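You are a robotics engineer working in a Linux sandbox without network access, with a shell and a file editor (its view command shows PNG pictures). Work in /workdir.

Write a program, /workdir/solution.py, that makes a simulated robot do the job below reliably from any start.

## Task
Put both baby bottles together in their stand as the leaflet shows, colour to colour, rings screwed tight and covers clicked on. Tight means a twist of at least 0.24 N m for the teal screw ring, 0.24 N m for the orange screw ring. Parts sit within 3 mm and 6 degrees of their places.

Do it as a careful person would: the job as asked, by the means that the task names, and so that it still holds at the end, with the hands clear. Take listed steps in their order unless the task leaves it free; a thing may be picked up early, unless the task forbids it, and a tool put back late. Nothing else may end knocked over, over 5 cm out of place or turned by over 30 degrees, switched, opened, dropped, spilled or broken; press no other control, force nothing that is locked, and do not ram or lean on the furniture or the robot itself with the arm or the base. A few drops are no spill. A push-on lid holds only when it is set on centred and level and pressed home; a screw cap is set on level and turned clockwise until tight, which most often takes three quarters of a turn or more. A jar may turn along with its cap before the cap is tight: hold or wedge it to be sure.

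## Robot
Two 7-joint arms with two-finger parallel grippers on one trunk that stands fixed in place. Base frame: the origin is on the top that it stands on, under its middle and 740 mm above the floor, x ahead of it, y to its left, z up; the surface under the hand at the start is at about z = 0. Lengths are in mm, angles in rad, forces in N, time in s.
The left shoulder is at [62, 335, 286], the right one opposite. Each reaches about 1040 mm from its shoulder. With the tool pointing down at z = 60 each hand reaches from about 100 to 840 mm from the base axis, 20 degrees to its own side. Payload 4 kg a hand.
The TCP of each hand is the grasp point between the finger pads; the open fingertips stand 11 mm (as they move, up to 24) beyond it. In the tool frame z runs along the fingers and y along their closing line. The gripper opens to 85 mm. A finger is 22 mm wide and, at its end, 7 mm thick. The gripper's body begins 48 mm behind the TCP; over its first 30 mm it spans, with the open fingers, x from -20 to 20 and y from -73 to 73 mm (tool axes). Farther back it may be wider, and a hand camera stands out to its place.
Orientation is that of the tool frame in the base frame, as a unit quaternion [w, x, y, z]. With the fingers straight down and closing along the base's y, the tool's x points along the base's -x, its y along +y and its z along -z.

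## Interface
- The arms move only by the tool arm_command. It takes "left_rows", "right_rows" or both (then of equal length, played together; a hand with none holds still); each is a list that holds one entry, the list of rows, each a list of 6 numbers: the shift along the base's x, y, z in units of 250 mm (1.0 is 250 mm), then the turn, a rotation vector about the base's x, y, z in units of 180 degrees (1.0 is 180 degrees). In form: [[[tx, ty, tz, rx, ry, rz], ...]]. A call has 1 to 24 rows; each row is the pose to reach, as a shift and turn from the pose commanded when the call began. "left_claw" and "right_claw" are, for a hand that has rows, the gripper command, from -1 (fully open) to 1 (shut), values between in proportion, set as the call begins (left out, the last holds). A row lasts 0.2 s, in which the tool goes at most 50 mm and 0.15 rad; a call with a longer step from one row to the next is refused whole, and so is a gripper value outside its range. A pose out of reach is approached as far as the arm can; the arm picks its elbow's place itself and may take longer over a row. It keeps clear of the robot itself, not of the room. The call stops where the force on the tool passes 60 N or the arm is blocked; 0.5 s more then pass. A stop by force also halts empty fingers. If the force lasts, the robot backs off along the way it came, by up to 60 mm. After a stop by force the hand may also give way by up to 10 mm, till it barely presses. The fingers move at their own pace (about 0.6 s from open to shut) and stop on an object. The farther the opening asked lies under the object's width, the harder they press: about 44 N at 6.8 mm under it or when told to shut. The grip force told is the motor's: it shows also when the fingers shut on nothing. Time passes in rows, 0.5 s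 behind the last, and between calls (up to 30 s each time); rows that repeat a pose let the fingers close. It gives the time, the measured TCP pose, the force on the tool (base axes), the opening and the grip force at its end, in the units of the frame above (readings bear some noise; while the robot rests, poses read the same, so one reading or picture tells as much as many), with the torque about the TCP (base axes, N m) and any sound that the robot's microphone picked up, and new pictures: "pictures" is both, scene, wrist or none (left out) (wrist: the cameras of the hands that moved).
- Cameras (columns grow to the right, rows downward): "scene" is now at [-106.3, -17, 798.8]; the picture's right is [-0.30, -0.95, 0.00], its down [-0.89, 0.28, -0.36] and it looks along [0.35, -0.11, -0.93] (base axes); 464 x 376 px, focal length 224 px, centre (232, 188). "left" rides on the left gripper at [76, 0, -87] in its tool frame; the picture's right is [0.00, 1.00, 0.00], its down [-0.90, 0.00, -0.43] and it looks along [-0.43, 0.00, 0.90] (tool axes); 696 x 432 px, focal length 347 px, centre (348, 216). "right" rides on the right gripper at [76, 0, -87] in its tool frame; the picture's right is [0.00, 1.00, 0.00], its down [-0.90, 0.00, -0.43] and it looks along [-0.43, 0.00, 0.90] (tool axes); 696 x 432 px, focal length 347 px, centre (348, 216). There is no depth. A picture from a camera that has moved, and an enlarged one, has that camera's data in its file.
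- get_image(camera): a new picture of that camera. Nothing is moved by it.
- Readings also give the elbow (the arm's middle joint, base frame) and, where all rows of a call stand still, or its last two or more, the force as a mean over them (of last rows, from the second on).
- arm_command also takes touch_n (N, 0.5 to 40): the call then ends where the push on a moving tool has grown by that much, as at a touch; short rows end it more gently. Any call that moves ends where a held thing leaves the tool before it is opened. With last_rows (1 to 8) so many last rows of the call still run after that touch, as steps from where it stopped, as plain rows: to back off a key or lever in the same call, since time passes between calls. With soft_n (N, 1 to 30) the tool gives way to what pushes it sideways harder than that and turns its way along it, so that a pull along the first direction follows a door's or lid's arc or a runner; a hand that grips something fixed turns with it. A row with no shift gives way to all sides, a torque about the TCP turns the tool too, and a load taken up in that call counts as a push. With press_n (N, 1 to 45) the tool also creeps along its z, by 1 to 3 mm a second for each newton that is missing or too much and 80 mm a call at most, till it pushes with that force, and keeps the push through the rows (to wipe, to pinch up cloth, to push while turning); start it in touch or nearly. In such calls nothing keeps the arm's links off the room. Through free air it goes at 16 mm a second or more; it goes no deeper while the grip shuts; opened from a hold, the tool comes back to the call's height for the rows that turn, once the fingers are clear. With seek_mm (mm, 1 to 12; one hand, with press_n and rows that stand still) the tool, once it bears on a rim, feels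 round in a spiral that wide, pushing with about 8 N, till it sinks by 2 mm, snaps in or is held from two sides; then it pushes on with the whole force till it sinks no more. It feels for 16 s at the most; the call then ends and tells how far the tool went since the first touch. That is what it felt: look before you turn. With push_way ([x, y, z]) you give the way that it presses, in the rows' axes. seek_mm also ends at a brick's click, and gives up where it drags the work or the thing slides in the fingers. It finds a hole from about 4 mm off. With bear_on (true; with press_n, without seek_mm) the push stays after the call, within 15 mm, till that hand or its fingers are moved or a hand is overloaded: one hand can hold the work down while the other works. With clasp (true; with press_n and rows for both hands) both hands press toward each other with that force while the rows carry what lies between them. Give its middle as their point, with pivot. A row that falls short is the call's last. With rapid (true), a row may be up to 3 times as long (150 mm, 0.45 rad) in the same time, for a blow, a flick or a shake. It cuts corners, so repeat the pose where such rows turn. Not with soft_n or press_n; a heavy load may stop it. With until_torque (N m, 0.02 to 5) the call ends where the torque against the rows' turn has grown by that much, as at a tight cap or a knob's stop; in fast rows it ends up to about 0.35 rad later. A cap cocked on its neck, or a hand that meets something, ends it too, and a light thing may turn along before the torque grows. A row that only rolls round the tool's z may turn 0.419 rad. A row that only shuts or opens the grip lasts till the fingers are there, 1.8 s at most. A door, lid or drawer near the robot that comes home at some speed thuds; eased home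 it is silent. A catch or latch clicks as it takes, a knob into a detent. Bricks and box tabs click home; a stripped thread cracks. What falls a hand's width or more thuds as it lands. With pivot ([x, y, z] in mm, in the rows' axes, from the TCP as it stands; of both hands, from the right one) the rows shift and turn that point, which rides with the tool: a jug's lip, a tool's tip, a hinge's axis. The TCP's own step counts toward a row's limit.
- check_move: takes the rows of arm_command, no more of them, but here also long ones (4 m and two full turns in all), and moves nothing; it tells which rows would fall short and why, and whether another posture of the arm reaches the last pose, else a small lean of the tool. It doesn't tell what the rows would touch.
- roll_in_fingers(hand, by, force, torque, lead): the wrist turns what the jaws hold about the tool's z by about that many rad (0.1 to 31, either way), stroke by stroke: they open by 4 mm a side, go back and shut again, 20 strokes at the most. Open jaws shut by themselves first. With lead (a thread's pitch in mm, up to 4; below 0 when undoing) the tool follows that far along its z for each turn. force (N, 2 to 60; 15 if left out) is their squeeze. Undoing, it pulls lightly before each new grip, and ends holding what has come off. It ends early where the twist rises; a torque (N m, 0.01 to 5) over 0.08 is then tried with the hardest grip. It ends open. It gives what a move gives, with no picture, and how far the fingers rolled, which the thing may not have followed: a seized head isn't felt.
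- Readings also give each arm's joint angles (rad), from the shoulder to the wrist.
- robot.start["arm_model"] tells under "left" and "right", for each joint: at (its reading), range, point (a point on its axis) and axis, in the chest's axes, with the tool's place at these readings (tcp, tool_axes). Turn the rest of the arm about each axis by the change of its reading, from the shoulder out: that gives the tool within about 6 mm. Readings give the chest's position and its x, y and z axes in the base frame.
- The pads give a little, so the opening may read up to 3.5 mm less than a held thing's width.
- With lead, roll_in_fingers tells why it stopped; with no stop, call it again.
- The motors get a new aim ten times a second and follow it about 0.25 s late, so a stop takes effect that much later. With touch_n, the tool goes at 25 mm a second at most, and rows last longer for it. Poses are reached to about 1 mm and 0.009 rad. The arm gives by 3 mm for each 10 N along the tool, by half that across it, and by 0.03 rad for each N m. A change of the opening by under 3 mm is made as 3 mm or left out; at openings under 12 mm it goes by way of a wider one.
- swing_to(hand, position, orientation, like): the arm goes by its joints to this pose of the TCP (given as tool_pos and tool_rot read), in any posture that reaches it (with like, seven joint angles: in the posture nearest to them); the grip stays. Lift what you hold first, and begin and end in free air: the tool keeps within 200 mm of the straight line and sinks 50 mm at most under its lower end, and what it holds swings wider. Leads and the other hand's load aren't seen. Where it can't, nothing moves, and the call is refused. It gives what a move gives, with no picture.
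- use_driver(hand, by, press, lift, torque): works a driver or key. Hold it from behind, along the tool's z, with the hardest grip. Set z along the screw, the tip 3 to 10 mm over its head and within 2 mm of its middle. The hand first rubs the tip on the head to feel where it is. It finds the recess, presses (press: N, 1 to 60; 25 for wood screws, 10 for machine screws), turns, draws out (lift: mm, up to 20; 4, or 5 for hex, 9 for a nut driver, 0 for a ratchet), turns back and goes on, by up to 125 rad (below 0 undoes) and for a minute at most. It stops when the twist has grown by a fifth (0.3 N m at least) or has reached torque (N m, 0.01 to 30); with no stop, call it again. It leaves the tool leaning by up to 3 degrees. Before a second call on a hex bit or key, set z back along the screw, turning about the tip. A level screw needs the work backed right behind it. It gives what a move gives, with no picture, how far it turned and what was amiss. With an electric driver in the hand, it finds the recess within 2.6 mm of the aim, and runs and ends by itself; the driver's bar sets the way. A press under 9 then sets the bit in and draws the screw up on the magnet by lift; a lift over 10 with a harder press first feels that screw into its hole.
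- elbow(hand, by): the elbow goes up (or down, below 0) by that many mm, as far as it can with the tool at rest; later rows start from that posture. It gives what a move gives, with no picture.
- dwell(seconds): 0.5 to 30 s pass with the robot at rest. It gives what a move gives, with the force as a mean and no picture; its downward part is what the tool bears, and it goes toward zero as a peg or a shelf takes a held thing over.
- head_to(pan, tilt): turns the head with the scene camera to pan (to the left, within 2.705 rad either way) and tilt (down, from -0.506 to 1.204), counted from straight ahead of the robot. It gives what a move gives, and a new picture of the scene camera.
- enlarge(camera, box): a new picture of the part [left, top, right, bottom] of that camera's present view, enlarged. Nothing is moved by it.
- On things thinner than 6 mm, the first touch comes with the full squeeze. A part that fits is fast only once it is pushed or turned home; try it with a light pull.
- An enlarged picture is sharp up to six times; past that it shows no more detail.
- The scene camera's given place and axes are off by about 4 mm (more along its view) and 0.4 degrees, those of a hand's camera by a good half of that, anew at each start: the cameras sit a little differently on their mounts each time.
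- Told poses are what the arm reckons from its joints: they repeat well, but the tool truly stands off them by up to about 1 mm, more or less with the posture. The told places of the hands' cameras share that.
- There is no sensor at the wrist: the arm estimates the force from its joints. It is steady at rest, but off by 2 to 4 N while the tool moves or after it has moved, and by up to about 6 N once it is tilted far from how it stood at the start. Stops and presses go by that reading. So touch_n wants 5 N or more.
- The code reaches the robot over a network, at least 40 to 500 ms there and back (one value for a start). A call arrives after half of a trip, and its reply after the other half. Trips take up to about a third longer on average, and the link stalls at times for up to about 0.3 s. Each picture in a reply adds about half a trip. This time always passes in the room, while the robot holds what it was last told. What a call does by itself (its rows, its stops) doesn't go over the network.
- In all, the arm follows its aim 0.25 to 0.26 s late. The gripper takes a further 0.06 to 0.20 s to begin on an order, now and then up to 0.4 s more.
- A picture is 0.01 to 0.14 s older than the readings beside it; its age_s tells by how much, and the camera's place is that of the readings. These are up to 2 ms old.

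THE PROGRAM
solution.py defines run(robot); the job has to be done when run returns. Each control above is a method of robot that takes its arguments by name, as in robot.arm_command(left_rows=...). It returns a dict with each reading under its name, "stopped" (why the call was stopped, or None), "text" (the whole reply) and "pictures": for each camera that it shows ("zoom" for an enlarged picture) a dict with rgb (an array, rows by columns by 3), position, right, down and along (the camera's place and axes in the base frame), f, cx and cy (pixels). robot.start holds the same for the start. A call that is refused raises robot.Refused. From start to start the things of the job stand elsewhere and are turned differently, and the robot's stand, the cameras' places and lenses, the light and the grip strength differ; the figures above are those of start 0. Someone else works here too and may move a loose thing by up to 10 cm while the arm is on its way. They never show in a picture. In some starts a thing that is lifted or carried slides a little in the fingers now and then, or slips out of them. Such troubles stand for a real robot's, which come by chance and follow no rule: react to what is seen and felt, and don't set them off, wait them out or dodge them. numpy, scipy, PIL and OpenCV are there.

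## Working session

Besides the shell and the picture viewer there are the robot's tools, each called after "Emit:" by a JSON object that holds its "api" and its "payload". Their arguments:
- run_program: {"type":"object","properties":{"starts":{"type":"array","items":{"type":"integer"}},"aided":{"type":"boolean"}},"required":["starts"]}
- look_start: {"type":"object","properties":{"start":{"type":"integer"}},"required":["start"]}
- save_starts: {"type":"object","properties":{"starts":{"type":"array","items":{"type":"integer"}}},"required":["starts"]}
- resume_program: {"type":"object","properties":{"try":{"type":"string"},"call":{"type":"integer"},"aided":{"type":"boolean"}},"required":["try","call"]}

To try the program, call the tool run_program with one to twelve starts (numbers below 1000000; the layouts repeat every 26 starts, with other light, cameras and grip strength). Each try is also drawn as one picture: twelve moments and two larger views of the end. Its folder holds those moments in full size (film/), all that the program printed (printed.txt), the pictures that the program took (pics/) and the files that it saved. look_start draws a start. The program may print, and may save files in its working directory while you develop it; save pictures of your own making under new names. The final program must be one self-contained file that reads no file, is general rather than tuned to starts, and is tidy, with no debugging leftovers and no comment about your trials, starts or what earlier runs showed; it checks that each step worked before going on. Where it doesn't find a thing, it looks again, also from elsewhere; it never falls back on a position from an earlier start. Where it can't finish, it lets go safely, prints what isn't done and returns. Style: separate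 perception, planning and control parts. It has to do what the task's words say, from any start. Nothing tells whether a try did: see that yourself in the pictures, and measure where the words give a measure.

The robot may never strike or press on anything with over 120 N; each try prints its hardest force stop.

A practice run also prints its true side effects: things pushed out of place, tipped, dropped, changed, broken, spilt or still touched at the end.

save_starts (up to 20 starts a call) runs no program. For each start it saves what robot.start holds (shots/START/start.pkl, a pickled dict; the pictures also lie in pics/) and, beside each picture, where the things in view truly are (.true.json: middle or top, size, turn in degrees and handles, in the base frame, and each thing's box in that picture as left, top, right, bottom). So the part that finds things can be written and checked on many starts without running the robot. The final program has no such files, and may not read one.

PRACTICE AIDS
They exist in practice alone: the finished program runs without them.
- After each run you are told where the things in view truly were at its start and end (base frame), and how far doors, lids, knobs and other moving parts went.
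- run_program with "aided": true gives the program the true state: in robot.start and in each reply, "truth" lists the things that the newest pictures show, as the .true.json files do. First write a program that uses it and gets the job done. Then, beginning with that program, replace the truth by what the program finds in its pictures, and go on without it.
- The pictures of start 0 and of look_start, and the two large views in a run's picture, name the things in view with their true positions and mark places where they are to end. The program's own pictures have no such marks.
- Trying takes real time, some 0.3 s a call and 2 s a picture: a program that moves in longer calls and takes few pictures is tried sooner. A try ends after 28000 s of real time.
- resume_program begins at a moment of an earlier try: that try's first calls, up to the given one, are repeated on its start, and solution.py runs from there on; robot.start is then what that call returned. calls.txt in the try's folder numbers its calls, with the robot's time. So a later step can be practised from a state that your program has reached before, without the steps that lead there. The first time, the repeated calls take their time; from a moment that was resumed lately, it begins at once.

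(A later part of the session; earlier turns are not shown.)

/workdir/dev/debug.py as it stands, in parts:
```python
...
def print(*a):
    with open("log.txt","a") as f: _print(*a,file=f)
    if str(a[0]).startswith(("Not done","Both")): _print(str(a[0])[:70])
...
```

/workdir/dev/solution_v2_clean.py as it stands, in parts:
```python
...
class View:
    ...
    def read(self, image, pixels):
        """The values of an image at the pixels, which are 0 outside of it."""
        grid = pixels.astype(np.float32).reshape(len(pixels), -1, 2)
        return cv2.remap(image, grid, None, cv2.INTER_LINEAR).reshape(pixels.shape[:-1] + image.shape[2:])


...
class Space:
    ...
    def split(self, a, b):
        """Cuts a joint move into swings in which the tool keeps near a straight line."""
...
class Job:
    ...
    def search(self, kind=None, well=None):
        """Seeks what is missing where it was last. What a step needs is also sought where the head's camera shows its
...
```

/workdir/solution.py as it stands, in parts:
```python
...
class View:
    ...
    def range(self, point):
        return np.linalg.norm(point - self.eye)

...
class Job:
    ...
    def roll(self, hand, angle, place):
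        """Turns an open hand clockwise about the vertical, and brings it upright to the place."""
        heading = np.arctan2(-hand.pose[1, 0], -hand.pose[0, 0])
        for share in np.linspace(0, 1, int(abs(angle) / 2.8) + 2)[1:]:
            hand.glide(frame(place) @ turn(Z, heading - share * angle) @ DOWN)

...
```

```bash
cd /workdir; cat > dev/probe_twist.py <<'E'
import numpy as np
from scipy.spatial.transform import Rotation
def run(robot):
    R=dict(robot.start)
    def rot(s): return Rotation.from_quat(np.roll(R[s+'_tool_rot'],-1))
    r0={s:rot(s) for s in ('left','right')}; p0={s:np.array(R[s+'_tool_pos']) for s in r0}
    def show(tag):
        print(tag, *[f"| {s[0]} dp{np.round(np.array(R[s+'_tool_pos'])-p0[s],1)} dr{np.round((rot(s)*r0[s].inv()).as_rotvec()[2],3)} F{np.round(R[s+'_ft_force'],0)} T{np.round(R[s+'_torque'],2)} w{R[s+'_width']}" for s in r0])
    def call(name,**k):
        R.update(getattr(robot,name)(**k))
    def torque(n):
        v=[]
        for _ in range(n):
            call('dwell',seconds=0.5); v.append((-R['right_torque'][2],R['left_torque'][2]))
        return np.percentile(v,85,axis=0)
    idle=torque(4); show(f'idle {idle.round(2)}')
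    Z=[[[0]*6]*3]
    for stroke in range(6):
        for _ in range(2): call('arm_command',left_rows=Z,left_claw=1.0)
        show(f'grip {(torque(1)-idle).round(2)}')
        for i in range(4):
            pv=(np.array([165.,104,0])-np.array(R['left_tool_pos'])*(1,1,0)).tolist()
            call('arm_command',left_rows=[[[0,0,0,0,0,-0.06/np.pi]]],pivot=pv)
            show(f'  step {(torque(3)-idle).round(2)}')
        show(f'TWIST {(torque(8)-idle).round(2)}')
        for _ in range(2): call('arm_command',left_rows=Z,left_claw=1-66/42.5)
        for _ in range(2):
            sh=(p0['left']-np.array(R['left_tool_pos']))/250; tw=(r0['left']*rot('left').inv()).as_rotvec()/np.pi
            call('arm_command',left_rows=[[(np.r_[sh,tw]*k).tolist() for k in (.5,1,1)]])
        show(f'open {(torque(1)-idle).round(2)}')
E
cp dev/probe_twist.py solution.py
```

```text
(no output)
```

Emit:
{"api": "resume_program", "payload": {"try": "042_start275", "call": 276, "aided": true}}

```text
start 275: the program ran to its end; ended at 711 s after 196 calls; force stops 0; side effects: fb bottle teal is still touched; picture: runs/044_start275/film.png
truly, at the start (base frame, mm): bottle stand middle [196.0, 142.0, 17.0], turned 50.0 degrees; teal star bottle middle [430.0, -158.0, 53.0], turned -109.0 degrees; vent tube middle [412.0, 245.0, 12.0], turned 180.0 degrees; bottle teat middle [356.0, 211.0, 18.0], turned 93.0 degrees; orange star bottle middle [262.0, -50.0, 53.0], turned -156.0 degrees; vent tube middle [120.0, -196.0, 12.0], turned 38.0 degrees; bottle teat middle [302.0, -263.0, 18.0], turned -17.0 degrees; teal screw ring middle [260.0, -144.0, 10.0], turned 36.0 degrees; teal bottle cover middle [429.0, 125.0, 24.0], turned -134.0 degrees; orange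 screw ring middle [409.0, -477.0, 10.0], turned 122.0 degrees; orange bottle cover middle [426.0, -283.0, 24.0], turned -136.0 degrees; bottle leaflet middle [623.0, -60.0, 133.0], turned -83.0 degrees; tube holder middle [325.0, 310.0, 33.0], turned -180.0 degrees; tube holder middle [325.0, -410.0, 33.0], turned -180.0 degrees
truly, at the end (base frame, mm): bottle stand middle [196.0, 142.0, 17.0], turned 50.0 degrees; teal star bottle middle [164.0, 105.0, 61.0], turned -123.0 degrees; vent tube middle [165.0, 106.0, 75.0], turned -147.0 degrees; bottle teat middle [166.0, 105.0, 134.0], turned 59.0 degrees; orange star bottle middle [227.0, 178.0, 61.0], turned -144.0 degrees; vent tube middle [226.0, 177.0, 75.0], turned -31.0 degrees; bottle teat middle [227.0, 177.0, 134.0], turned 115.0 degrees; teal screw ring middle [165.0, 105.0, 111.0], turned -90.0 degrees; teal bottle cover middle [429.0, 125.0, 24.0], turned -134.0 degrees; orange screw ring middle [409.0, -477.0, 10.0], turned 122.0 degrees; orange bottle cover middle [426.0, -283.0, 24.0], turned -136.0 degrees; tube holder middle [325.0, 310.0, 33.0], turned -180.0 degrees
43 0.66] w52.1 | r dp[ 0.3 -0.3  0. ] dr-0.014 F[ 4.  4. -6.] T[-0.32 -0.8  -0.86] w53.5
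open [0.09 0.02] | l dp[ 0.  -0.1 -0.3] dr-0.003 F[ 0. -1.  2.] T[0.26 0.2  0.23] w65.9 | r dp[ 0.1 -0.3  0. ] dr0.0 F[ 3.  1. -6.] T[-0.2  -0.57 -0.44] w53.5
grip [-0.02  0.01] | l dp[ 0.2  0.2 -0.1] dr-0.003 F[ 1. -0.  1.] T[0.   0.51 0.22] w52.7 | r dp[ 0.5 -0.4  0. ] dr0.0 F[ 4.  1. -5.] T[ 0.12 -0.52 -0.33] w53.5
  step [0.5  0.51] | l dp[0.7 0.  0.1] dr-0.05 F[ 1. -4.  1.] T[0.22 0.44 0.73] w52.7 | r dp[ 0.6 -0.2 -0.2] dr-0.013 F[ 4.  5. -6.] T[-0.33 -0.57 -0.86] w53.5
  step [0.08 0.32] | l dp[0.5 0.5 0.2] dr-0.12 F[1. 0. 2.] T[0.13 0.62 0.49] w52.5 | r dp[ 1.1 -0.6 -0.2] dr-0.006 F[ 5.  1. -6.] T[-0.09 -0.67 -0.44] w53.5
  step [0.34 0.4 ] | l dp[1.  0.1 0.2] dr-0.174 F[ 1. -1.  2.] T[0.11 0.49 0.6 ] w52.1 | r dp[ 0.7 -0.4 -0.2] dr-0.008 F[ 4.  3. -5.] T[-0.13 -0.62 -0.69] w53.5
  step [0.8  0.62] | l dp[ 1.  -0.2  0.3] dr-0.229 F[ 2. -2.  1.] T[0.2  0.33 0.83] w52.1 | r dp[ 0.6 -0.4 -0.1] dr-0.016 F[ 5.  4. -6.] T[-0.29 -0.33 -1.14] w53.5
TWIST [0.82 0.62] | l dp[ 1.  -0.2  0.3] dr-0.229 F[ 2. -2.  1.] T[0.18 0.45 0.82] w52.1 | r dp[ 0.6 -0.4 -0.1] dr-0.016 F[ 4.  4. -6.] T[-0.28 -0.48 -1.12] w53.5
open [-0.06  0.1 ] | l dp[-0.2  0.  -0.2] dr-0.006 F[1. 0. 1.] T[0.05 0.43 0.31] w65.9 | r dp[ 0.1 -0.5  0.1] dr0.0 F[ 3.  1. -5.] T[-0.01 -0.62 -0.29] w53.5
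grip [-0.27  0.04] | l dp[-0.2  0.  -0.1] dr-0.006 F[1. 0. 1.] T[0.06 0.36 0.25] w52.7 | r dp[ 0.  -0.5  0. ] dr0.0 F[ 4.  0. -5.] T[-0.07 -0.55 -0.08] w53.5
  step [0.5  0.54] | l dp[-0.3 -0.2  0. ] dr-0.049 F[1. 0. 2.] T[0.2  0.28 0.73] w52.7 | r dp[ 0.4 -0.7  0. ] dr-0.016 F[ 3.  1. -8.] T[-0.35 -1.09 -0.82] w53.5
  step [0.16 0.23] | l dp[0.  0.5 0.1] dr-0.12 F[-0.  2.  2.] T[0.16 0.4  0.41] w52.5 | r dp[ 0.8 -0.8 -0.1] dr-0.006 F[ 6. -1. -6.] T[-0.13 -0.44 -0.5 ] w53.5
  step [0.54 0.41] | l dp[-0.1  0.3  0.3] dr-0.168 F[ 1. -1.  2.] T[0.05 0.39 0.61] w52.1 | r dp[ 0.1 -0.5  0. ] dr-0.011 F[ 4.  2. -6.] T[-0.1  -0.41 -0.88] w53.5
  step [0.55 0.56] | l dp[0.1 0.1 0.4] dr-0.226 F[ 0. -0.  1.] T[0.1  0.28 0.78] w52.1 | r dp[ 0.4 -0.7  0. ] dr-0.016 F[ 4.  1. -6.] T[-0.36 -0.59 -0.9 ] w53.5
TWIST [0.55 0.54] | l dp[0.1 0.1 0.4] dr-0.227 F[ 0. -0.  2.] T[-0.01  0.29  0.7 ] w52.1 | r dp[ 0.4 -0.7  0. ] dr-0.014 F[ 3.  1. -6.] T[-0.26 -0.66 -0.82] w53.5
open [ 0.01 -0.02] | l dp[ 0.1 -0.3  0.3] dr-0.004 F[ 2. -1.  0.] T[0.16 0.46 0.19] w65.9 | r dp[ 0.2 -0.4  0. ] dr0.0 F[ 2.  3. -7.] T[-0.21 -0.6  -0.36] w53.5
```

```bash
cd /workdir; cp dev/solution_v2_clean.py solution.py; cat runs/044_start275/printed.txt | cut -c1-220
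```

```text
idle [0.35 0.21] | l dp[0.  0.1 0.1] dr0.0 F[ 1. -0.  2.] T[-0.06  0.24  0.21] w70.3 | r dp[0. 0. 0.] dr0.0 F[ 2.  2. -5.] T[-0.27 -0.58 -0.35] w53.5
grip [-0.03 -0.01] | l dp[0.  0.  0.2] dr0.0 F[1. 0. 2.] T[0.   0.17 0.2 ] w52.7 | r dp[0. 0. 0.] dr-0.003 F[ 2.  2. -5.] T[-0.36 -0.5  -0.32] w53.5
  step [0.3  0.57] | l dp[0.  0.1 0.3] dr-0.048 F[ 1. -1.  2.] T[-0.22  0.46  0.76] w52.7 | r dp[ 0.5 -0.3  0. ] dr-0.016 F[ 3.  2. -6.] T[-0.29 -0.71 -0.64] w53.5
  step [0.07 0.24] | l dp[0.2 0.1 0.3] dr-0.123 F[-1.  2.  3.] T[-0.01  0.32  0.46] w52.5 | r dp[ 0.8 -0.7  0. ] dr-0.003 F[ 5.  0. -5.] T[-0.32 -0.55 -0.46] w53.5
  step [0.44 0.4 ] | l dp[ 0.  -0.1  0.4] dr-0.176 F[1. 1. 3.] T[-0.27  0.59  0.42] w52.1 | r dp[ 0.3 -0.5  0. ] dr-0.007 F[ 4.  1. -7.] T[-0.08 -1.11 -0.64] w53.5
  step [0.52 0.49] | l dp[ 0.2 -0.4  0.4] dr-0.228 F[ 0. -0.  0.] T[0.02 0.59 0.54] w52.1 | r dp[ 0.5 -0.7  0. ] dr-0.014 F[ 3.  3. -6.] T[-0.15 -0.89 -0.73] w53.5
TWIST [0.41 0.38] | l dp[ 0.2 -0.4  0.4] dr-0.236 F[ 0. -0.  1.] T[0.17 0.41 0.36] w52.5 | r dp[ 0.4 -0.6  0. ] dr-0.007 F[ 2.  2. -5.] T[-0.1  -0.64 -0.32] w53.5
open [-0.19  0.05] | l dp[-0.5  0.3  0.3] dr0.003 F[ 2. -0.  1.] T[0.06 0.35 0.26] w66.4 | r dp[ 0.2 -0.4  0. ] dr0.0 F[ 2.  2. -4.] T[-0.18 -0.45 -0.16] w53.5
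grip [-0.13  0.1 ] | l dp[-0.2  0.1  0.4] dr-0.004 F[2. 0. 2.] T[0.11 0.36 0.31] w52.7 | r dp[ 0.1 -0.5  0. ] dr0.0 F[ 3.  1. -6.] T[-0.19 -0.58 -0.22] w53.5
  step [0.6  0.47] | l dp[-0.1  0.2  0.2] dr-0.055 F[1. 1. 3.] T[-0.05  0.41  0.51] w52.7 | r dp[ 0.5 -0.6 -0.1] dr-0.009 F[ 5.  1. -5.] T[-0.22 -0.66 -0.76] w53.5
  step [0.17 0.18] | l dp[-0.3  0.3  0.4] dr-0.116 F[0. 2. 2.] T[0.17 0.27 0.36] w52.5 | r dp[ 0.4 -0.8 -0.1] dr-0.003 F[ 4. -1. -6.] T[-0.21 -0.57 -0.51] w53.5
  step [0.48 0.29] | l dp[ 0.6 -0.3  0.4] dr-0.174 F[-0.  1.  1.] T[-0.25  0.39  0.33] w52.1 | r dp[ 0.5 -0.5 -0.1] dr-0.007 F[ 4.  3. -5.] T[ 0.01 -0.65 -0.64] w53.5
  step [0.56 0.61] | l dp[0.4 0.  0.5] dr-0.228 F[ 1. -1. -0.] T[-0.01  0.32  0.8 ] w52.1 | r dp[ 0.4 -0.4  0. ] dr-0.016 F[ 4.  4. -6.] T[-0.28 -0.49 -0.86] w53.5
TWIST [0.58 0.64] | l dp[0.4 0.  0.5] dr-0.231 F[ 1. -1. -0.] T[0.05 0.35 0.8 ] w52.1 | r dp[ 0.4 -0.4  0. ] dr-0.016 F[ 4.  4. -6.] T[-0.31 -0.55 -0.89] w53.5
open [-0.16  0.  ] | l dp[-0.2  0.2 -0.3] dr0.004 F[ 2. -0.  2.] T[0.18 0.45 0.21] w65.9 | r dp[ 0.  -0.4  0. ] dr0.0 F[ 4.  1. -5.] T[-0.28 -0.44 -0.19] w53.5
grip [-0.24  0.01] | l dp[-0.2  0.  -0.2] dr-0.007 F[ 2. -0.  2.] T[0.17 0.47 0.22] w52.7 | r dp[ 0.1 -0.4 -0.1] dr0.0 F[ 4.  1. -5.] T[-0.21 -0.31 -0.11] w53.5
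  step [0.32 0.49] | l dp[-0.4 -0.2 -0.2] dr-0.053 F[2. 1. 2.] T[0.02 0.63 0.6 ] w52.7 | r dp[ 0.5 -0.7  0.1] dr-0.011 F[ 3.  0. -6.] T[ 0.06 -0.7  -0.54] w53.5
  step [0.12 0.32] | l dp[ 0.  -0.1 -0.2] dr-0.114 F[ 1. -1.  0.] T[0.02 0.56 0.52] w52.5 | r dp[ 0.3 -0.5 -0.3] dr-0.007 F[ 4.  3. -6.] T[-0.1  -0.7  -0.46] w53.5
  step [0.44 0.42] | l dp[-0.3 -0.1 -0.2] dr-0.178 F[2. 1. 2.] T[0.09 0.68 0.53] w52.1 | r dp[ 0.3 -0.8 -0.1] dr-0.009 F[ 4.  1. -6.] T[-0.03 -0.74 -0.69] w53.5
  step [0.4  0.55] | l dp[ 0.7  0.  -0.5] dr-0.224 F[ 0. -3.  2.] T[0.19 0.35 0.73] w52.1 | r dp[ 0.4 -0.5 -0.2] dr-0.016 F[ 4.  4. -5.] T[-0.32 -0.48 -0.74] w53.5
TWIST [0.39 0.54] | l dp[ 0.6  0.  -0.5] dr-0.226 F[ 0. -3.  2.] T[0.12 0.34 0.66] w52.1 | r dp[ 0.4 -0.5 -0.2] dr-0.013 F[ 4.  4. -5.] T[-0.22 -0.48 -0.65] w53.5
open [-0.23  0.  ] | l dp[-0.4  0.2 -0.1] dr-0.002 F[ 1. -1.  1.] T[0.18 0.28 0.21] w65.9 | r dp[ 0.1 -0.4  0. ] dr0.0 F[ 2.  1. -6.] T[-0.19 -0.71 -0.12] w53.5
grip [-0.09 -0.01] | l dp[-0.2  0.2  0. ] dr-0.002 F[ 1. -1.  1.] T[0.15 0.27 0.2 ] w52.7 | r dp[ 0.  -0.4 -0.1] dr0.0 F[ 3.  1. -6.] T[-0.13 -0.72 -0.26] w53.5
  step [0.57 0.55] | l dp[ 0.4 -0.4  0.1] dr-0.044 F[ 1. -1.  1.] T[0.16 0.35 0.71] w52.7 | r dp[ 0.6 -0.4 -0.1] dr-0.011 F[ 3.  3. -6.] T[-0.2  -0.6  -0.87] w53.5
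  step [0.22 0.28] | l dp[0.2 0.4 0.1] dr-0.115 F[2. 2. 2.] T[0.01 0.68 0.34] w52.5 | r dp[ 0.7 -0.6 -0.1] dr-0.001 F[ 4.  1. -7.] T[ 0.08 -0.79 -0.38] w53.5
  step [0.38 0.36] | l dp[0.3 0.2 0.2] dr-0.174 F[ 2. -0.  0.] T[0.14 0.5  0.35] w52.1 | r dp[ 0.1 -0.4  0. ] dr-0.004 F[ 4.  2. -5.] T[-0.12 -0.57 -0.5 ] w53.5
  step [0.65 0.56] | l dp[0.3 0.2 0.4] dr-0.223 F[ 1. -2.  0.] T[0.18 0.52 0.77] w52.1 | r dp[ 0.3 -0.3  0. ] dr-0.014 F[ 4.  5. -6.] T[-0.38 -0.91 -0.97] w53.5
TWIST [0.6  0.53] | l dp[0.3 0.2 0.4] dr-0.224 F[ 1. -2.  0.] T[0.14 0.43 0.66] w52.1 | r dp[ 0.3 -0.3  0. ] dr-0.014 F[ 4.  4. -6.] T[-0.32 -0.8  -0.86] w53.5
open [0.09 0.02] | l dp[ 0.  -0.1 -0.3] dr-0.003 F[ 0. -1.  2.] T[0.26 0.2  0.23] w65.9 | r dp[ 0.1 -0.3  0. ] dr0.0 F[ 3.  1. -6.] T[-0.2  -0.57 -0.44] w53.5
grip [-0.02  0.01] | l dp[ 0.2  0.2 -0.1] dr-0.003 F[ 1. -0.  1.] T[0.   0.51 0.22] w52.7 | r dp[ 0.5 -0.4  0. ] dr0.0 F[ 4.  1. -5.] T[ 0.12 -0.52 -0.33] w53.5
  step [0.5  0.51] | l dp[0.7 0.  0.1] dr-0.05 F[ 1. -4.  1.] T[0.22 0.44 0.73] w52.7 | r dp[ 0.6 -0.2 -0.2] dr-0.013 F[ 4.  5. -6.] T[-0.33 -0.57 -0.86] w53.5
  step [0.08 0.32] | l dp[0.5 0.5 0.2] dr-0.12 F[1. 0. 2.] T[0.13 0.62 0.49] w52.5 | r dp[ 1.1 -0.6 -0.2] dr-0.006 F[ 5.  1. -6.] T[-0.09 -0.67 -0.44] w53.5
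  step [0.34 0.4 ] | l dp[1.  0.1 0.2] dr-0.174 F[ 1. -1.  2.] T[0.11 0.49 0.6 ] w52.1 | r dp[ 0.7 -0.4 -0.2] dr-0.008 F[ 4.  3. -5.] T[-0.13 -0.62 -0.69] w53.5
  step [0.8  0.62] | l dp[ 1.  -0.2  0.3] dr-0.229 F[ 2. -2.  1.] T[0.2  0.33 0.83] w52.1 | r dp[ 0.6 -0.4 -0.1] dr-0.016 F[ 5.  4. -6.] T[-0.29 -0.33 -1.14] w53.5
TWIST [0.82 0.62] | l dp[ 1.  -0.2  0.3] dr-0.229 F[ 2. -2.  1.] T[0.18 0.45 0.82] w52.1 | r dp[ 0.6 -0.4 -0.1] dr-0.016 F[ 4.  4. -6.] T[-0.28 -0.48 -1.12] w53.5
open [-0.06  0.1 ] | l dp[-0.2  0.  -0.2] dr-0.006 F[1. 0. 1.] T[0.05 0.43 0.31] w65.9 | r dp[ 0.1 -0.5  0.1] dr0.0 F[ 3.  1. -5.] T[-0.01 -0.62 -0.29] w53.5
grip [-0.27  0.04] | l dp[-0.2  0.  -0.1] dr-0.006 F[1. 0. 1.] T[0.06 0.36 0.25] w52.7 | r dp[ 0.  -0.5  0. ] dr0.0 F[ 4.  0. -5.] T[-0.07 -0.55 -0.08] w53.5
  step [0.5  0.54] | l dp[-0.3 -0.2  0. ] dr-0.049 F[1. 0. 2.] T[0.2  0.28 0.73] w52.7 | r dp[ 0.4 -0.7  0. ] dr-0.016 F[ 3.  1. -8.] T[-0.35 -1.09 -0.82] w53.5
  step [0.16 0.23] | l dp[0.  0.5 0.1] dr-0.12 F[-0.  2.  2.] T[0.16 0.4  0.41] w52.5 | r dp[ 0.8 -0.8 -0.1] dr-0.006 F[ 6. -1. -6.] T[-0.13 -0.44 -0.5 ] w53.5
  step [0.54 0.41] | l dp[-0.1  0.3  0.3] dr-0.168 F[ 1. -1.  2.] T[0.05 0.39 0.61] w52.1 | r dp[ 0.1 -0.5  0. ] dr-0.011 F[ 4.  2. -6.] T[-0.1  -0.41 -0.88] w53.5
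  step [0.55 0.56] | l dp[0.1 0.1 0.4] dr-0.226 F[ 0. -0.  1.] T[0.1  0.28 0.78] w52.1 | r dp[ 0.4 -0.7  0. ] dr-0.016 F[ 4.  1. -6.] T[-0.36 -0.59 -0.9 ] w53.5
TWIST [0.55 0.54] | l dp[0.1 0.1 0.4] dr-0.227 F[ 0. -0.  2.] T[-0.01  0.29  0.7 ] w52.1 | r dp[ 0.4 -0.7  0. ] dr-0.014 F[ 3.  1. -6.] T[-0.26 -0.66 -0.82] w53.5
open [ 0.01 -0.02] | l dp[ 0.1 -0.3  0.3] dr-0.004 F[ 2. -1.  0.] T[0.16 0.46 0.19] w65.9 | r dp[ 0.2 -0.4  0. ] dr0.0 F[ 2.  3. -7.] T[-0.21 -0.6  -0.36] w53.5
```

```bash
cd /workdir; cmp solution.py runs/042_start272/solution.py && echo identical
```

```text
identical
```

Emit:
{"api": "run_program", "payload": {"starts": [284,285,286,287,288,289,290,291,292,293,294,295]}}

```text
start 284: the program ran to its end; ended at 915 s after 544 calls; force stops 0; side effects: none; picture: runs/045_start284/film.png
truly, at the start (base frame, mm): bottle stand middle [481.0, 165.0, 17.0], turned 128.0 degrees; teal star bottle middle [340.0, 62.0, 53.0], turned 14.0 degrees; vent tube middle [710.0, 35.0, 12.0], turned -69.0 degrees; bottle teat middle [662.0, 149.0, 18.0], turned -151.0 degrees; orange star bottle middle [439.0, -1.0, 53.0], turned 3.0 degrees; vent tube middle [132.0, 122.0, 12.0], turned -91.0 degrees; bottle teat middle [193.0, 207.0, 18.0], turned 180.0 degrees; teal screw ring middle [589.0, -39.0, 10.0], turned -5.0 degrees; teal bottle cover middle [782.0, 259.0, 24.0], turned 72.0 degrees; orange screw ring middle [321.0, 213.0, 10.0], turned 179.0 degrees; orange bottle cover middle [249.0, 26.0, 24.0], turned 180.0 degrees; bottle leaflet middle [584.0, -251.0, 133.0], turned 177.0 degrees; tube holder middle [140.0, 25.0, 33.0], turned 90.0 degrees
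truly, at the end (base frame, mm): bottle stand middle [480.0, 164.0, 17.0], turned 127.0 degrees; teal star bottle middle [509.0, 126.0, 61.0], turned -20.0 degrees; orange star bottle middle [450.0, 202.0, 61.0], turned -31.0 degrees; teal screw ring middle [509.0, 126.0, 111.0], turned 165.0 degrees; teal bottle cover middle [509.0, 126.0, 133.0], turned 37.0 degrees; orange screw ring middle [450.0, 202.0, 111.0], turned -67.0 degrees; orange bottle cover middle [450.0, 202.0, 133.0], turned -134.0 degrees
103 s: the bottle of the teal bottle is in place
142 s: the bottle of the orange bottle is in place
183 s: the vent of the teal bottle is in place
232 s: the vent of the orange bottle is in place
257 s: the teat slipped out of the right hand
324 s: the teat of the teal bottle is in place
346 s: the teat slipped out of the right hand
417 s: the teat of the orange bottle is in place
578 s: the teal ring took a twist of 0.62 N m
604 s: the ring of the teal bottle is in place
775 s: the orange ring took a twist of 0.47 N m
800 s: the ring of the orange bottle is in place
853 s: the cover of the teal bottle is in place
909 s: the cover of the orange bottle is in place
Both bottles are put together.

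start 285: the program ran to its end; ended at 921 s after 558 calls; force stops 0; side effects: none; picture: runs/045_start285/film.png
truly, at the start (base frame, mm): bottle stand middle [243.0, -33.0, 17.0], turned 90.0 degrees; teal star bottle middle [487.0, 464.0, 53.0], turned -162.0 degrees; vent tube middle [205.0, 255.0, 12.0], turned 27.0 degrees; bottle teat middle [276.0, 101.0, 18.0], turned -64.0 degrees; orange star bottle middle [165.0, -393.0, 53.0], turned 151.0 degrees; vent tube middle [333.0, -184.0, 12.0], turned -32.0 degrees; bottle teat middle [439.0, -237.0, 18.0], turned -91.0 degrees; teal screw ring middle [330.0, 213.0, 10.0], turned -109.0 degrees; teal bottle cover middle [419.0, 301.0, 24.0], turned 39.0 degrees; orange screw ring middle [167.0, -174.0, 10.0], turned 3.0 degrees; orange bottle cover middle [384.0, -33.0, 24.0], turned -170.0 degrees; bottle leaflet middle [596.0, 104.0, 133.0], turned -92.0 degrees; tube holder middle [325.0, -310.0, 33.0], turned 180.0 degrees; tube holder middle [325.0, 410.0, 33.0], turned 180.0 degrees
truly, at the end (base frame, mm): bottle stand middle [243.0, -33.0, 17.0], turned 90.0 degrees; teal star bottle middle [243.0, -82.0, 61.0], turned -55.0 degrees; orange star bottle middle [244.0, 15.0, 61.0], turned 112.0 degrees; vent tube middle [244.0, 15.0, 74.0], turned -90.0 degrees; teal bottle cover middle [243.0, -82.0, 134.0], turned -50.0 degrees; orange screw ring middle [244.0, 15.0, 111.0], turned 174.0 degrees; orange bottle cover middle [244.0, 15.0, 133.0], turned 153.0 degrees
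118 s: the bottle of the teal bottle is in place
157 s: the bottle of the orange bottle is in place
197 s: the vent of the teal bottle is in place
232 s: the vent of the orange bottle is in place
274 s: the teat of the teal bottle is in place
310 s: the teat of the orange bottle is in place
515 s: the teal ring took a twist of 0.65 N m
546 s: the ring of the teal bottle is in place
723 s: the orange ring took a twist of 0.74 N m
747 s: the ring of the orange bottle is in place
770 s: the teal cover slipped out of the left hand
865 s: the cover of the teal bottle is in place
915 s: the cover of the orange bottle is in place
Both bottles are put together.

start 286: the program ran to its end; ended at 954 s after 552 calls; force stops 0; side effects: none; picture: runs/045_start286/film.png
truly, at the start (base frame, mm): bottle stand middle [215.0, -200.0, 17.0], turned -90.0 degrees; teal star bottle middle [375.0, -69.0, 53.0], turned -165.0 degrees; vent tube middle [166.0, 222.0, 12.0], turned -155.0 degrees; bottle teat middle [138.0, 22.0, 18.0], turned 102.0 degrees; orange star bottle middle [362.0, -223.0, 53.0], turned 35.0 degrees; vent tube middle [241.0, -585.0, 12.0], turned -38.0 degrees; bottle teat middle [179.0, -70.0, 18.0], turned 166.0 degrees; teal screw ring middle [211.0, 26.0, 10.0], turned -94.0 degrees; teal bottle cover middle [409.0, 153.0, 24.0], turned 97.0 degrees; orange screw ring middle [275.0, -365.0, 10.0], turned -11.0 degrees; orange bottle cover middle [80.0, -182.0, 24.0], turned 133.0 degrees; bottle leaflet middle [539.0, -225.0, 133.0], turned -93.0 degrees; tube holder middle [275.0, 160.0, 33.0], turned 180.0 degrees
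truly, at the end (base frame, mm): bottle stand middle [214.0, -202.0, 17.0], turned -90.0 degrees; teal star bottle middle [214.0, -155.0, 61.0], turned 124.0 degrees; orange star bottle middle [214.0, -252.0, 61.0], turned -42.0 degrees; teal screw ring middle [214.0, -155.0, 111.0], turned 0.0 degrees; teal bottle cover middle [214.0, -155.0, 133.0], turned 32.0 degrees; orange screw ring middle [214.0, -252.0, 111.0], turned 104.0 degrees; orange bottle cover middle [214.0, -252.0, 133.0], turned 152.0 degrees
153 s: the bottle of the teal bottle is in place
187 s: the bottle of the orange bottle is in place
250 s: the vent of the teal bottle is in place
329 s: the vent of the orange bottle is in place
378 s: the teat of the teal bottle is in place
421 s: the teat of the orange bottle is in place
591 s: the teal ring took a twist of 0.43 N m
612 s: the ring of the teal bottle is in place
805 s: the orange ring took a twist of 0.78 N m
831 s: the ring of the orange bottle is in place
888 s: the cover of the teal bottle is in place
946 s: the cover of the orange bottle is in place
Both bottles are put together.

start 287: the program ran to its end; ended at 762 s after 486 calls; force stops 0; side effects: none; picture: runs/045_start287/film.png
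truly, at the start (base frame, mm): bottle stand middle [537.0, -3.0, 17.0], turned 51.0 degrees; teal star bottle middle [532.0, -211.0, 53.0], turned -102.0 degrees; vent tube middle [237.0, 113.0, 12.0], turned 14.0 degrees; bottle teat middle [347.0, -46.0, 18.0], turned 168.0 degrees; orange star bottle middle [824.0, -226.0, 53.0], turned -143.0 degrees; vent tube middle [670.0, -67.0, 12.0], turned 178.0 degrees; bottle teat middle [675.0, 96.0, 18.0], turned 153.0 degrees; teal screw ring middle [361.0, -146.0, 10.0], turned 141.0 degrees; teal bottle cover middle [355.0, 115.0, 24.0], turned 84.0 degrees; orange screw ring middle [771.0, -57.0, 10.0], turned -177.0 degrees; orange bottle cover middle [657.0, -253.0, 24.0], turned 56.0 degrees; bottle leaflet middle [533.0, 291.0, 133.0], turned 0.0 degrees; tube holder middle [240.0, -25.0, 33.0], turned -90.0 degrees
truly, at the end (base frame, mm): bottle stand middle [538.0, -2.0, 17.0], turned 52.0 degrees; teal star bottle middle [509.0, -40.0, 61.0], turned -139.0 degrees; bottle teat middle [569.0, 37.0, 133.0], turned 131.0 degrees; orange star bottle middle [568.0, 37.0, 61.0], turned 143.0 degrees; bottle teat middle [509.0, -41.0, 133.0], turned 56.0 degrees; teal screw ring middle [509.0, -40.0, 111.0], turned -62.0 degrees; teal bottle cover middle [509.0, -40.0, 134.0], turned 45.0 degrees; orange screw ring middle [568.0, 37.0, 111.0], turned -55.0 degrees; orange bottle cover middle [568.0, 37.0, 133.0], turned 77.0 degrees
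103 s: the bottle of the teal bottle is in place
145 s: the bottle of the orange bottle is in place
188 s: the vent of the teal bottle is in place
229 s: the vent of the orange bottle is in place
265 s: the teat of the teal bottle is in place
299 s: the teat of the orange bottle is in place
458 s: the teal ring took a twist of 0.86 N m
479 s: the ring of the teal bottle is in place
640 s: the orange ring took a twist of 0.59 N m
661 s: the ring of the orange bottle is in place
710 s: the cover of the teal bottle is in place
756 s: the cover of the orange bottle is in place
Both bottles are put together.

start 288: the program ran to its end; ended at 789 s after 480 calls; force stops 0; side effects: none; picture: runs/045_start288/film.png
truly, at the start (base frame, mm): bottle stand middle [521.0, -63.0, 17.0], turned 108.0 degrees; teal star bottle middle [126.0, 122.0, 53.0], turned -77.0 degrees; vent tube middle [388.0, -7.0, 12.0], turned -89.0 degrees; bottle teat middle [373.0, -72.0, 18.0], turned -142.0 degrees; orange star bottle middle [888.0, -208.0, 53.0], turned -97.0 degrees; vent tube middle [709.0, -199.0, 12.0], turned 132.0 degrees; bottle teat middle [614.0, -240.0, 18.0], turned 19.0 degrees; teal screw ring middle [232.0, -123.0, 10.0], turned -41.0 degrees; teal bottle cover middle [435.0, -223.0, 24.0], turned -60.0 degrees; orange screw ring middle [823.0, 53.0, 10.0], turned 83.0 degrees; orange bottle cover middle [682.0, 16.0, 24.0], turned 120.0 degrees; bottle leaflet middle [600.0, 200.0, 133.0], turned 1.0 degrees; tube holder middle [140.0, -25.0, 33.0], turned -90.0 degrees
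truly, at the end (base frame, mm): bottle stand middle [522.0, -64.0, 17.0], turned 107.0 degrees; teal star bottle middle [538.0, -110.0, 61.0], turned 135.0 degrees; vent tube middle [538.0, -110.0, 74.0], turned 134.0 degrees; bottle teat middle [509.0, -19.0, 133.0], turned 153.0 degrees; orange star bottle middle [509.0, -19.0, 61.0], turned -161.0 degrees; bottle teat middle [538.0, -110.0, 133.0], turned -48.0 degrees; teal screw ring middle [538.0, -110.0, 111.0], turned 83.0 degrees; teal bottle cover middle [538.0, -110.0, 133.0], turned -54.0 degrees; orange screw ring middle [509.0, -19.0, 111.0], turned -178.0 degrees; orange bottle cover middle [509.0, -19.0, 133.0], turned 106.0 degrees
106 s: the bottle of the teal bottle is in place
143 s: the bottle of the orange bottle is in place
181 s: the vent of the teal bottle is in place
226 s: the vent of the orange bottle is in place
268 s: the teat of the teal bottle is in place
303 s: the teat of the orange bottle is in place
467 s: the teal ring took a twist of 0.51 N m
488 s: the ring of the teal bottle is in place
660 s: the orange ring took a twist of 0.46 N m
682 s: the ring of the orange bottle is in place
730 s: the cover of the teal bottle is in place
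783 s: the cover of the orange bottle is in place
Both bottles are put together.

start 289: the program ran to its end; ended at 1174 s after 566 calls; force stops 0; side effects: none; picture: runs/045_start289/film.png
truly, at the start (base frame, mm): bottle stand middle [610.0, -57.0, 17.0], turned 176.0 degrees; teal star bottle middle [482.0, -317.0, 53.0], turned 173.0 degrees; vent tube middle [337.0, -57.0, 12.0], turned 32.0 degrees; bottle teat middle [305.0, -182.0, 18.0], turned 45.0 degrees; orange star bottle middle [594.0, -171.0, 53.0], turned -109.0 degrees; vent tube middle [720.0, -227.0, 12.0], turned -31.0 degrees; bottle teat middle [821.0, -108.0, 18.0], turned -100.0 degrees; teal screw ring middle [493.0, -195.0, 10.0], turned -31.0 degrees; teal bottle cover middle [444.0, 32.0, 24.0], turned 173.0 degrees; orange screw ring middle [1001.0, -168.0, 10.0], turned 48.0 degrees; orange bottle cover middle [599.0, 51.0, 24.0], turned 17.0 degrees; bottle leaflet middle [721.0, 231.0, 133.0], turned 3.0 degrees; tube holder middle [240.0, -25.0, 33.0], turned -90.0 degrees
truly, at the end (base frame, mm): bottle stand middle [609.0, -57.0, 17.0], turned 176.0 degrees; teal star bottle middle [657.0, -60.0, 61.0], turned 121.0 degrees; orange star bottle middle [561.0, -53.0, 61.0], turned -166.0 degrees; bottle teat middle [560.0, -53.0, 133.0], turned -173.0 degrees; teal screw ring middle [657.0, -60.0, 111.0], turned 128.0 degrees; teal bottle cover middle [657.0, -59.0, 134.0], turned -132.0 degrees; orange screw ring middle [561.0, -53.0, 111.0], turned -118.0 degrees; orange bottle cover middle [561.0, -53.0, 133.0], turned 26.0 degrees
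131 s: the bottle of the teal bottle is in place
178 s: the bottle of the orange bottle is in place
234 s: the vent of the teal bottle is in place
286 s: the vent of the orange bottle is in place
347 s: the teat of the teal bottle is in place
373 s: the teat slipped out of the right hand
462 s: the teat of the orange bottle is in place
730 s: the teal ring took a twist of 0.55 N m
756 s: the ring of the teal bottle is in place
1001 s: the orange ring took a twist of 0.65 N m
1025 s: the ring of the orange bottle is in place
1103 s: the cover of the teal bottle is in place
1167 s: the cover of the orange bottle is in place
Both bottles are put together.

start 290: the program ran to its end; ended at 818 s after 495 calls; force stops 0; side effects: none; picture: runs/045_start290/film.png
truly, at the start (base frame, mm): bottle stand middle [637.0, -194.0, 17.0], turned 116.0 degrees; teal star bottle middle [359.0, 77.0, 53.0], turned 103.0 degrees; vent tube middle [445.0, -208.0, 12.0], turned 20.0 degrees; bottle teat middle [435.0, -82.0, 18.0], turned 166.0 degrees; orange star bottle middle [493.0, 90.0, 53.0], turned -128.0 degrees; vent tube middle [842.0, -84.0, 12.0], turned 98.0 degrees; bottle teat middle [712.0, 32.0, 18.0], turned -64.0 degrees; teal screw ring middle [131.0, 4.0, 10.0], turned -109.0 degrees; teal bottle cover middle [335.0, -274.0, 24.0], turned -166.0 degrees; orange screw ring middle [817.0, 131.0, 10.0], turned 59.0 degrees; orange bottle cover middle [616.0, 44.0, 24.0], turned 165.0 degrees; bottle leaflet middle [678.0, 288.0, 133.0], turned -2.0 degrees; tube holder middle [240.0, -25.0, 33.0], turned -90.0 degrees
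truly, at the end (base frame, mm): bottle stand middle [636.0, -193.0, 17.0], turned 116.0 degrees; teal star bottle middle [658.0, -236.0, 61.0], turned 20.0 degrees; vent tube middle [658.0, -236.0, 74.0], turned -39.0 degrees; bottle teat middle [659.0, -236.0, 133.0], turned 94.0 degrees; orange star bottle middle [616.0, -150.0, 61.0], turned 113.0 degrees; vent tube middle [615.0, -150.0, 74.0], turned -22.0 degrees; bottle teat middle [615.0, -150.0, 133.0], turned -133.0 degrees; teal screw ring middle [658.0, -236.0, 111.0], turned -115.0 degrees; teal bottle cover middle [658.0, -236.0, 133.0], turned -67.0 degrees; orange screw ring middle [616.0, -150.0, 111.0], turned 159.0 degrees; orange bottle cover middle [616.0, -150.0, 133.0], turned 152.0 degrees
105 s: the bottle of the teal bottle is in place
135 s: the bottle of the orange bottle is in place
171 s: the vent of the teal bottle is in place
255 s: the vent of the orange bottle is in place
294 s: the teat of the teal bottle is in place
329 s: the teat of the orange bottle is in place
500 s: the teal ring took a twist of 0.65 N m
525 s: the ring of the teal bottle is in place
685 s: the orange ring took a twist of 0.49 N m
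710 s: the ring of the orange bottle is in place
760 s: the cover of the teal bottle is in place
812 s: the cover of the orange bottle is in place
Both bottles are put together.

start 291: the program ran to its end; ended at 803 s after 508 calls; force stops 0; side effects: none; picture: runs/045_start291/film.png
truly, at the start (base frame, mm): bottle stand middle [478.0, -176.0, 17.0], turned -88.0 degrees; teal star bottle middle [39.0, -170.0, 53.0], turned 36.0 degrees; vent tube middle [177.0, -147.0, 12.0], turned 134.0 degrees; bottle teat middle [597.0, -249.0, 18.0], turned 63.0 degrees; orange star bottle middle [675.0, -5.0, 53.0], turned 174.0 degrees; vent tube middle [668.0, -133.0, 12.0], turned 78.0 degrees; bottle teat middle [788.0, -250.0, 18.0], turned -164.0 degrees; teal screw ring middle [283.0, 80.0, 10.0], turned -11.0 degrees; teal bottle cover middle [323.0, -63.0, 24.0], turned -82.0 degrees; orange screw ring middle [677.0, 94.0, 10.0], turned -115.0 degrees; orange bottle cover middle [558.0, 21.0, 24.0], turned -56.0 degrees; bottle leaflet middle [573.0, 275.0, 133.0], turned 2.0 degrees
truly, at the end (base frame, mm): bottle stand middle [477.0, -177.0, 17.0], turned -87.0 degrees; teal star bottle middle [474.0, -129.0, 61.0], turned -22.0 degrees; vent tube middle [475.0, -130.0, 74.0], turned 25.0 degrees; orange star bottle middle [481.0, -225.0, 61.0], turned 73.0 degrees; teal screw ring middle [474.0, -129.0, 111.0], turned 55.0 degrees; teal bottle cover middle [474.0, -129.0, 133.0], turned -89.0 degrees; orange screw ring middle [481.0, -225.0, 111.0], turned -84.0 degrees; orange bottle cover middle [481.0, -225.0, 134.0], turned -62.0 degrees
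102 s: the bottle of the teal bottle is in place
137 s: the bottle of the orange bottle is in place
176 s: the vent of the teal bottle is in place
227 s: the vent of the orange bottle is in place
263 s: the teat of the teal bottle is in place
300 s: the teat of the orange bottle is in place
451 s: the teal ring took a twist of 0.67 N m
472 s: the ring of the teal bottle is in place
663 s: the orange ring took a twist of 0.69 N m
685 s: the ring of the orange bottle is in place
737 s: the cover of the teal bottle is in place
798 s: the cover of the orange bottle is in place
Both bottles are put together.

start 292: the program ran to its end; ended at 870 s after 494 calls; force stops 0; side effects: none; picture: runs/045_start292/film.png
truly, at the start (base frame, mm): bottle stand middle [508.0, 135.0, 17.0], turned -23.0 degrees; teal star bottle middle [577.0, -8.0, 53.0], turned -97.0 degrees; vent tube middle [900.0, -75.0, 12.0], turned 59.0 degrees; bottle teat middle [297.0, 206.0, 18.0], turned 25.0 degrees; orange star bottle middle [355.0, 35.0, 53.0], turned -46.0 degrees; vent tube middle [37.0, -104.0, 12.0], turned 79.0 degrees; bottle teat middle [297.0, -122.0, 18.0], turned 34.0 degrees; teal screw ring middle [694.0, 186.0, 10.0], turned 176.0 degrees; teal bottle cover middle [720.0, 80.0, 24.0], turned 141.0 degrees; orange screw ring middle [494.0, -37.0, 10.0], turned -18.0 degrees; orange bottle cover middle [252.0, 98.0, 24.0], turned -79.0 degrees; bottle leaflet middle [602.0, -275.0, 133.0], turned -174.0 degrees; tube holder middle [140.0, 25.0, 33.0], turned 90.0 degrees
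truly, at the end (base frame, mm): bottle stand middle [508.0, 136.0, 17.0], turned -24.0 degrees; teal star bottle middle [465.0, 155.0, 61.0], turned -121.0 degrees; orange star bottle middle [553.0, 117.0, 61.0], turned -81.0 degrees; vent tube middle [466.0, 154.0, 74.0], turned 81.0 degrees; teal screw ring middle [465.0, 155.0, 111.0], turned -60.0 degrees; teal bottle cover middle [465.0, 155.0, 133.0], turned 100.0 degrees; orange screw ring middle [553.0, 117.0, 111.0], turned 109.0 degrees; orange bottle cover middle [553.0, 117.0, 133.0], turned 11.0 degrees
110 s: the bottle of the teal bottle is in place
145 s: the bottle of the orange bottle is in place
204 s: the vent of the teal bottle is in place
300 s: the vent of the orange bottle is in place
340 s: the teat of the teal bottle is in place
384 s: the teat of the orange bottle is in place
547 s: the teal ring took a twist of 0.81 N m
570 s: the ring of the teal bottle is in place
733 s: the orange ring took a twist of 0.76 N m
754 s: the ring of the orange bottle is in place
808 s: the cover of the teal bottle is in place
864 s: the cover of the orange bottle is in place
Both bottles are put together.

start 293: the program ran to its end; ended at 771 s after 481 calls; force stops 0; side effects: none; picture: runs/045_start293/film.png
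truly, at the start (base frame, mm): bottle stand middle [439.0, -32.0, 17.0], turned -157.0 degrees; teal star bottle middle [789.0, 152.0, 53.0], turned -63.0 degrees; vent tube middle [997.0, 83.0, 12.0], turned -99.0 degrees; bottle teat middle [519.0, 192.0, 18.0], turned 150.0 degrees; orange star bottle middle [210.0, -71.0, 53.0], turned -1.0 degrees; vent tube middle [109.0, 184.0, 12.0], turned 15.0 degrees; bottle teat middle [619.0, 102.0, 18.0], turned 140.0 degrees; teal screw ring middle [604.0, 245.0, 10.0], turned 20.0 degrees; teal bottle cover middle [656.0, -50.0, 24.0], turned 143.0 degrees; orange screw ring middle [431.0, 102.0, 10.0], turned 96.0 degrees; orange bottle cover middle [392.0, 215.0, 24.0], turned 117.0 degrees; bottle leaflet middle [475.0, -303.0, 133.0], turned -177.0 degrees; tube holder middle [140.0, 25.0, 33.0], turned 90.0 degrees
truly, at the end (base frame, mm): bottle stand middle [438.0, -33.0, 17.0], turned -156.0 degrees; teal star bottle middle [482.0, -13.0, 61.0], turned -129.0 degrees; bottle teat middle [394.0, -53.0, 133.0], turned 64.0 degrees; orange star bottle middle [394.0, -53.0, 61.0], turned -36.0 degrees; vent tube middle [482.0, -14.0, 74.0], turned -71.0 degrees; bottle teat middle [482.0, -14.0, 133.0], turned 54.0 degrees; teal screw ring middle [482.0, -13.0, 111.0], turned 131.0 degrees; teal bottle cover middle [482.0, -13.0, 133.0], turned 151.0 degrees; orange screw ring middle [394.0, -53.0, 111.0], turned -174.0 degrees; orange bottle cover middle [394.0, -53.0, 133.0], turned 88.0 degrees
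102 s: the bottle of the teal bottle is in place
134 s: the bottle of the orange bottle is in place
171 s: the vent of the teal bottle is in place
208 s: the vent of the orange bottle is in place
247 s: the teat of the teal bottle is in place
284 s: the teat of the orange bottle is in place
453 s: the teal ring took a twist of 0.53 N m
472 s: the ring of the teal bottle is in place
638 s: the orange ring took a twist of 0.49 N m
663 s: the ring of the orange bottle is in place
715 s: the cover of the teal bottle is in place
766 s: the cover of the orange bottle is in place
Both bottles are put together.

start 294: the program ran to its end; ended at 1084 s after 614 calls; force stops 0; side effects: none; picture: runs/045_start294/film.png
truly, at the start (base frame, mm): bottle stand middle [537.0, 125.0, 17.0], turned 17.0 degrees; teal star bottle middle [695.0, 10.0, 53.0], turned -133.0 degrees; vent tube middle [982.0, 25.0, 12.0], turned -164.0 degrees; bottle teat middle [820.0, -127.0, 18.0], turned -142.0 degrees; orange star bottle middle [387.0, 175.0, 53.0], turned 114.0 degrees; vent tube middle [251.0, 175.0, 12.0], turned 123.0 degrees; bottle teat middle [378.0, -35.0, 18.0], turned 48.0 degrees; teal screw ring middle [484.0, -65.0, 10.0], turned 5.0 degrees; teal bottle cover middle [692.0, 127.0, 24.0], turned 108.0 degrees; orange screw ring middle [273.0, -38.0, 10.0], turned -154.0 degrees; orange bottle cover middle [288.0, 49.0, 24.0], turned -64.0 degrees; bottle leaflet middle [492.0, -283.0, 133.0], turned -171.0 degrees; tube holder middle [140.0, 25.0, 33.0], turned 90.0 degrees
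truly, at the end (base frame, mm): bottle stand middle [538.0, 124.0, 17.0], turned 17.0 degrees; teal star bottle middle [493.0, 108.0, 61.0], turned -162.0 degrees; teal bottle cover middle [493.0, 108.0, 133.0], turned 97.0 degrees; orange bottle cover middle [584.0, 138.0, 134.0], turned -8.0 degrees
108 s: the bottle of the teal bottle is in place
146 s: the bottle of the orange bottle is in place
191 s: the vent of the teal bottle is in place
369 s: the fingers missed the vent
516 s: the vent of the orange bottle is in place
556 s: the teat of the teal bottle is in place
594 s: the teat of the orange bottle is in place
758 s: the teal ring took a twist of 0.78 N m
781 s: the ring of the teal bottle is in place
935 s: the orange ring took a twist of 0.60 N m
954 s: the ring of the orange bottle is in place
1005 s: the cover of the teal bottle is in place
1054 s: the cover of the orange bottle is in place
Both bottles are put together.

start 295: the program ran to its end; ended at 790 s after 482 calls; force stops 0; side effects: none; picture: runs/045_start295/film.png
truly, at the start (base frame, mm): bottle stand middle [651.0, -26.0, 17.0], turned 173.0 degrees; teal star bottle middle [871.0, 35.0, 53.0], turned -136.0 degrees; vent tube middle [627.0, 174.0, 12.0], turned -7.0 degrees; bottle teat middle [694.0, 109.0, 18.0], turned -52.0 degrees; orange star bottle middle [488.0, -81.0, 53.0], turned -136.0 degrees; vent tube middle [303.0, -56.0, 12.0], turned 78.0 degrees; bottle teat middle [224.0, -141.0, 18.0], turned -114.0 degrees; teal screw ring middle [749.0, 260.0, 10.0], turned 5.0 degrees; teal bottle cover middle [786.0, 150.0, 24.0], turned 118.0 degrees; orange screw ring middle [338.0, 18.0, 10.0], turned -92.0 degrees; orange bottle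 cover middle [486.0, 114.0, 24.0], turned -120.0 degrees; bottle leaflet middle [703.0, -252.0, 133.0], turned -175.0 degrees; tube holder middle [240.0, 25.0, 33.0], turned 90.0 degrees
truly, at the end (base frame, mm): bottle stand middle [651.0, -25.0, 17.0], turned 172.0 degrees; teal star bottle middle [700.0, -33.0, 61.0], turned 167.0 degrees; orange star bottle middle [604.0, -18.0, 61.0], turned 150.0 degrees; vent tube middle [604.0, -18.0, 74.0], turned 58.0 degrees; bottle teat middle [604.0, -18.0, 133.0], turned 171.0 degrees; teal screw ring middle [700.0, -33.0, 111.0], turned 100.0 degrees; teal bottle cover middle [700.0, -33.0, 133.0], turned 90.0 degrees; orange screw ring middle [604.0, -18.0, 111.0], turned 86.0 degrees; orange bottle cover middle [604.0, -18.0, 133.0], turned -85.0 degrees
103 s: the bottle of the teal bottle is in place
134 s: the bottle of the orange bottle is in place
170 s: the vent of the teal bottle is in place
213 s: the vent of the orange bottle is in place
255 s: the teat of the teal bottle is in place
290 s: the teat of the orange bottle is in place
461 s: the teal ring took a twist of 0.79 N m
484 s: the ring of the teal bottle is in place
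655 s: the orange ring took a twist of 0.78 N m
678 s: the ring of the orange bottle is in place
729 s: the cover of the teal bottle is in place
784 s: the cover of the orange bottle is in place
Both bottles are put together.
```

```bash
cd /workdir; python - <<'E'
import glob,re,cv2,numpy as np
def pics(r): return sorted([p for p in glob.glob(r+'/pics/*.png') if re.search('_(left|right).png',p)],key=lambda p:int(p.split('/')[-1].split('_')[0]))
ends=[];vents=[]
for r in sorted(glob.glob('/workdir/runs/045_*')):
    ps=pics(r)
    calls=[l.split() for l in open(r+'/calls.txt') if l[0].isdigit()]
    shots=[float(c[1]) for c in calls if c[3]=='get_image']
    txt=open(r+'/printed.txt').read()
    ps=[p for p in ps if not p.split('/')[-1].startswith('000')]
    # wrist pictures counted from the end, so that head pictures early in the run do not matter
    def last_before(t): return ps[-(sum(s>t for s in shots)+1)]
    t_end=int(re.search(r'(\d+) s: the cover of the orange',txt).group(1))
    t_tw=int(re.search(r'(\d+) s: the orange ring took a twist',txt).group(1))
    k=sum(s>t_tw for s in shots)+2
    for out,p in ((ends,last_before(t_end)),(vents,ps[-k])):
        im=cv2.imread(p)[10:400,128:568]
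        im=np.clip(im*(115/im.mean()),0,255).astype(np.uint8)
        cv2.putText(im,r[-3:],(3,18),0,0.7,(0,255,255),2); out.append(im)
for n,ims in (('v',ends),('w',vents)):
    cv2.imwrite(f'/workdir/view/{n}.png',np.vstack([np.hstack(ims[i:i+4]) for i in range(0,len(ims),4)]))
E
```

```text
(no output)
```

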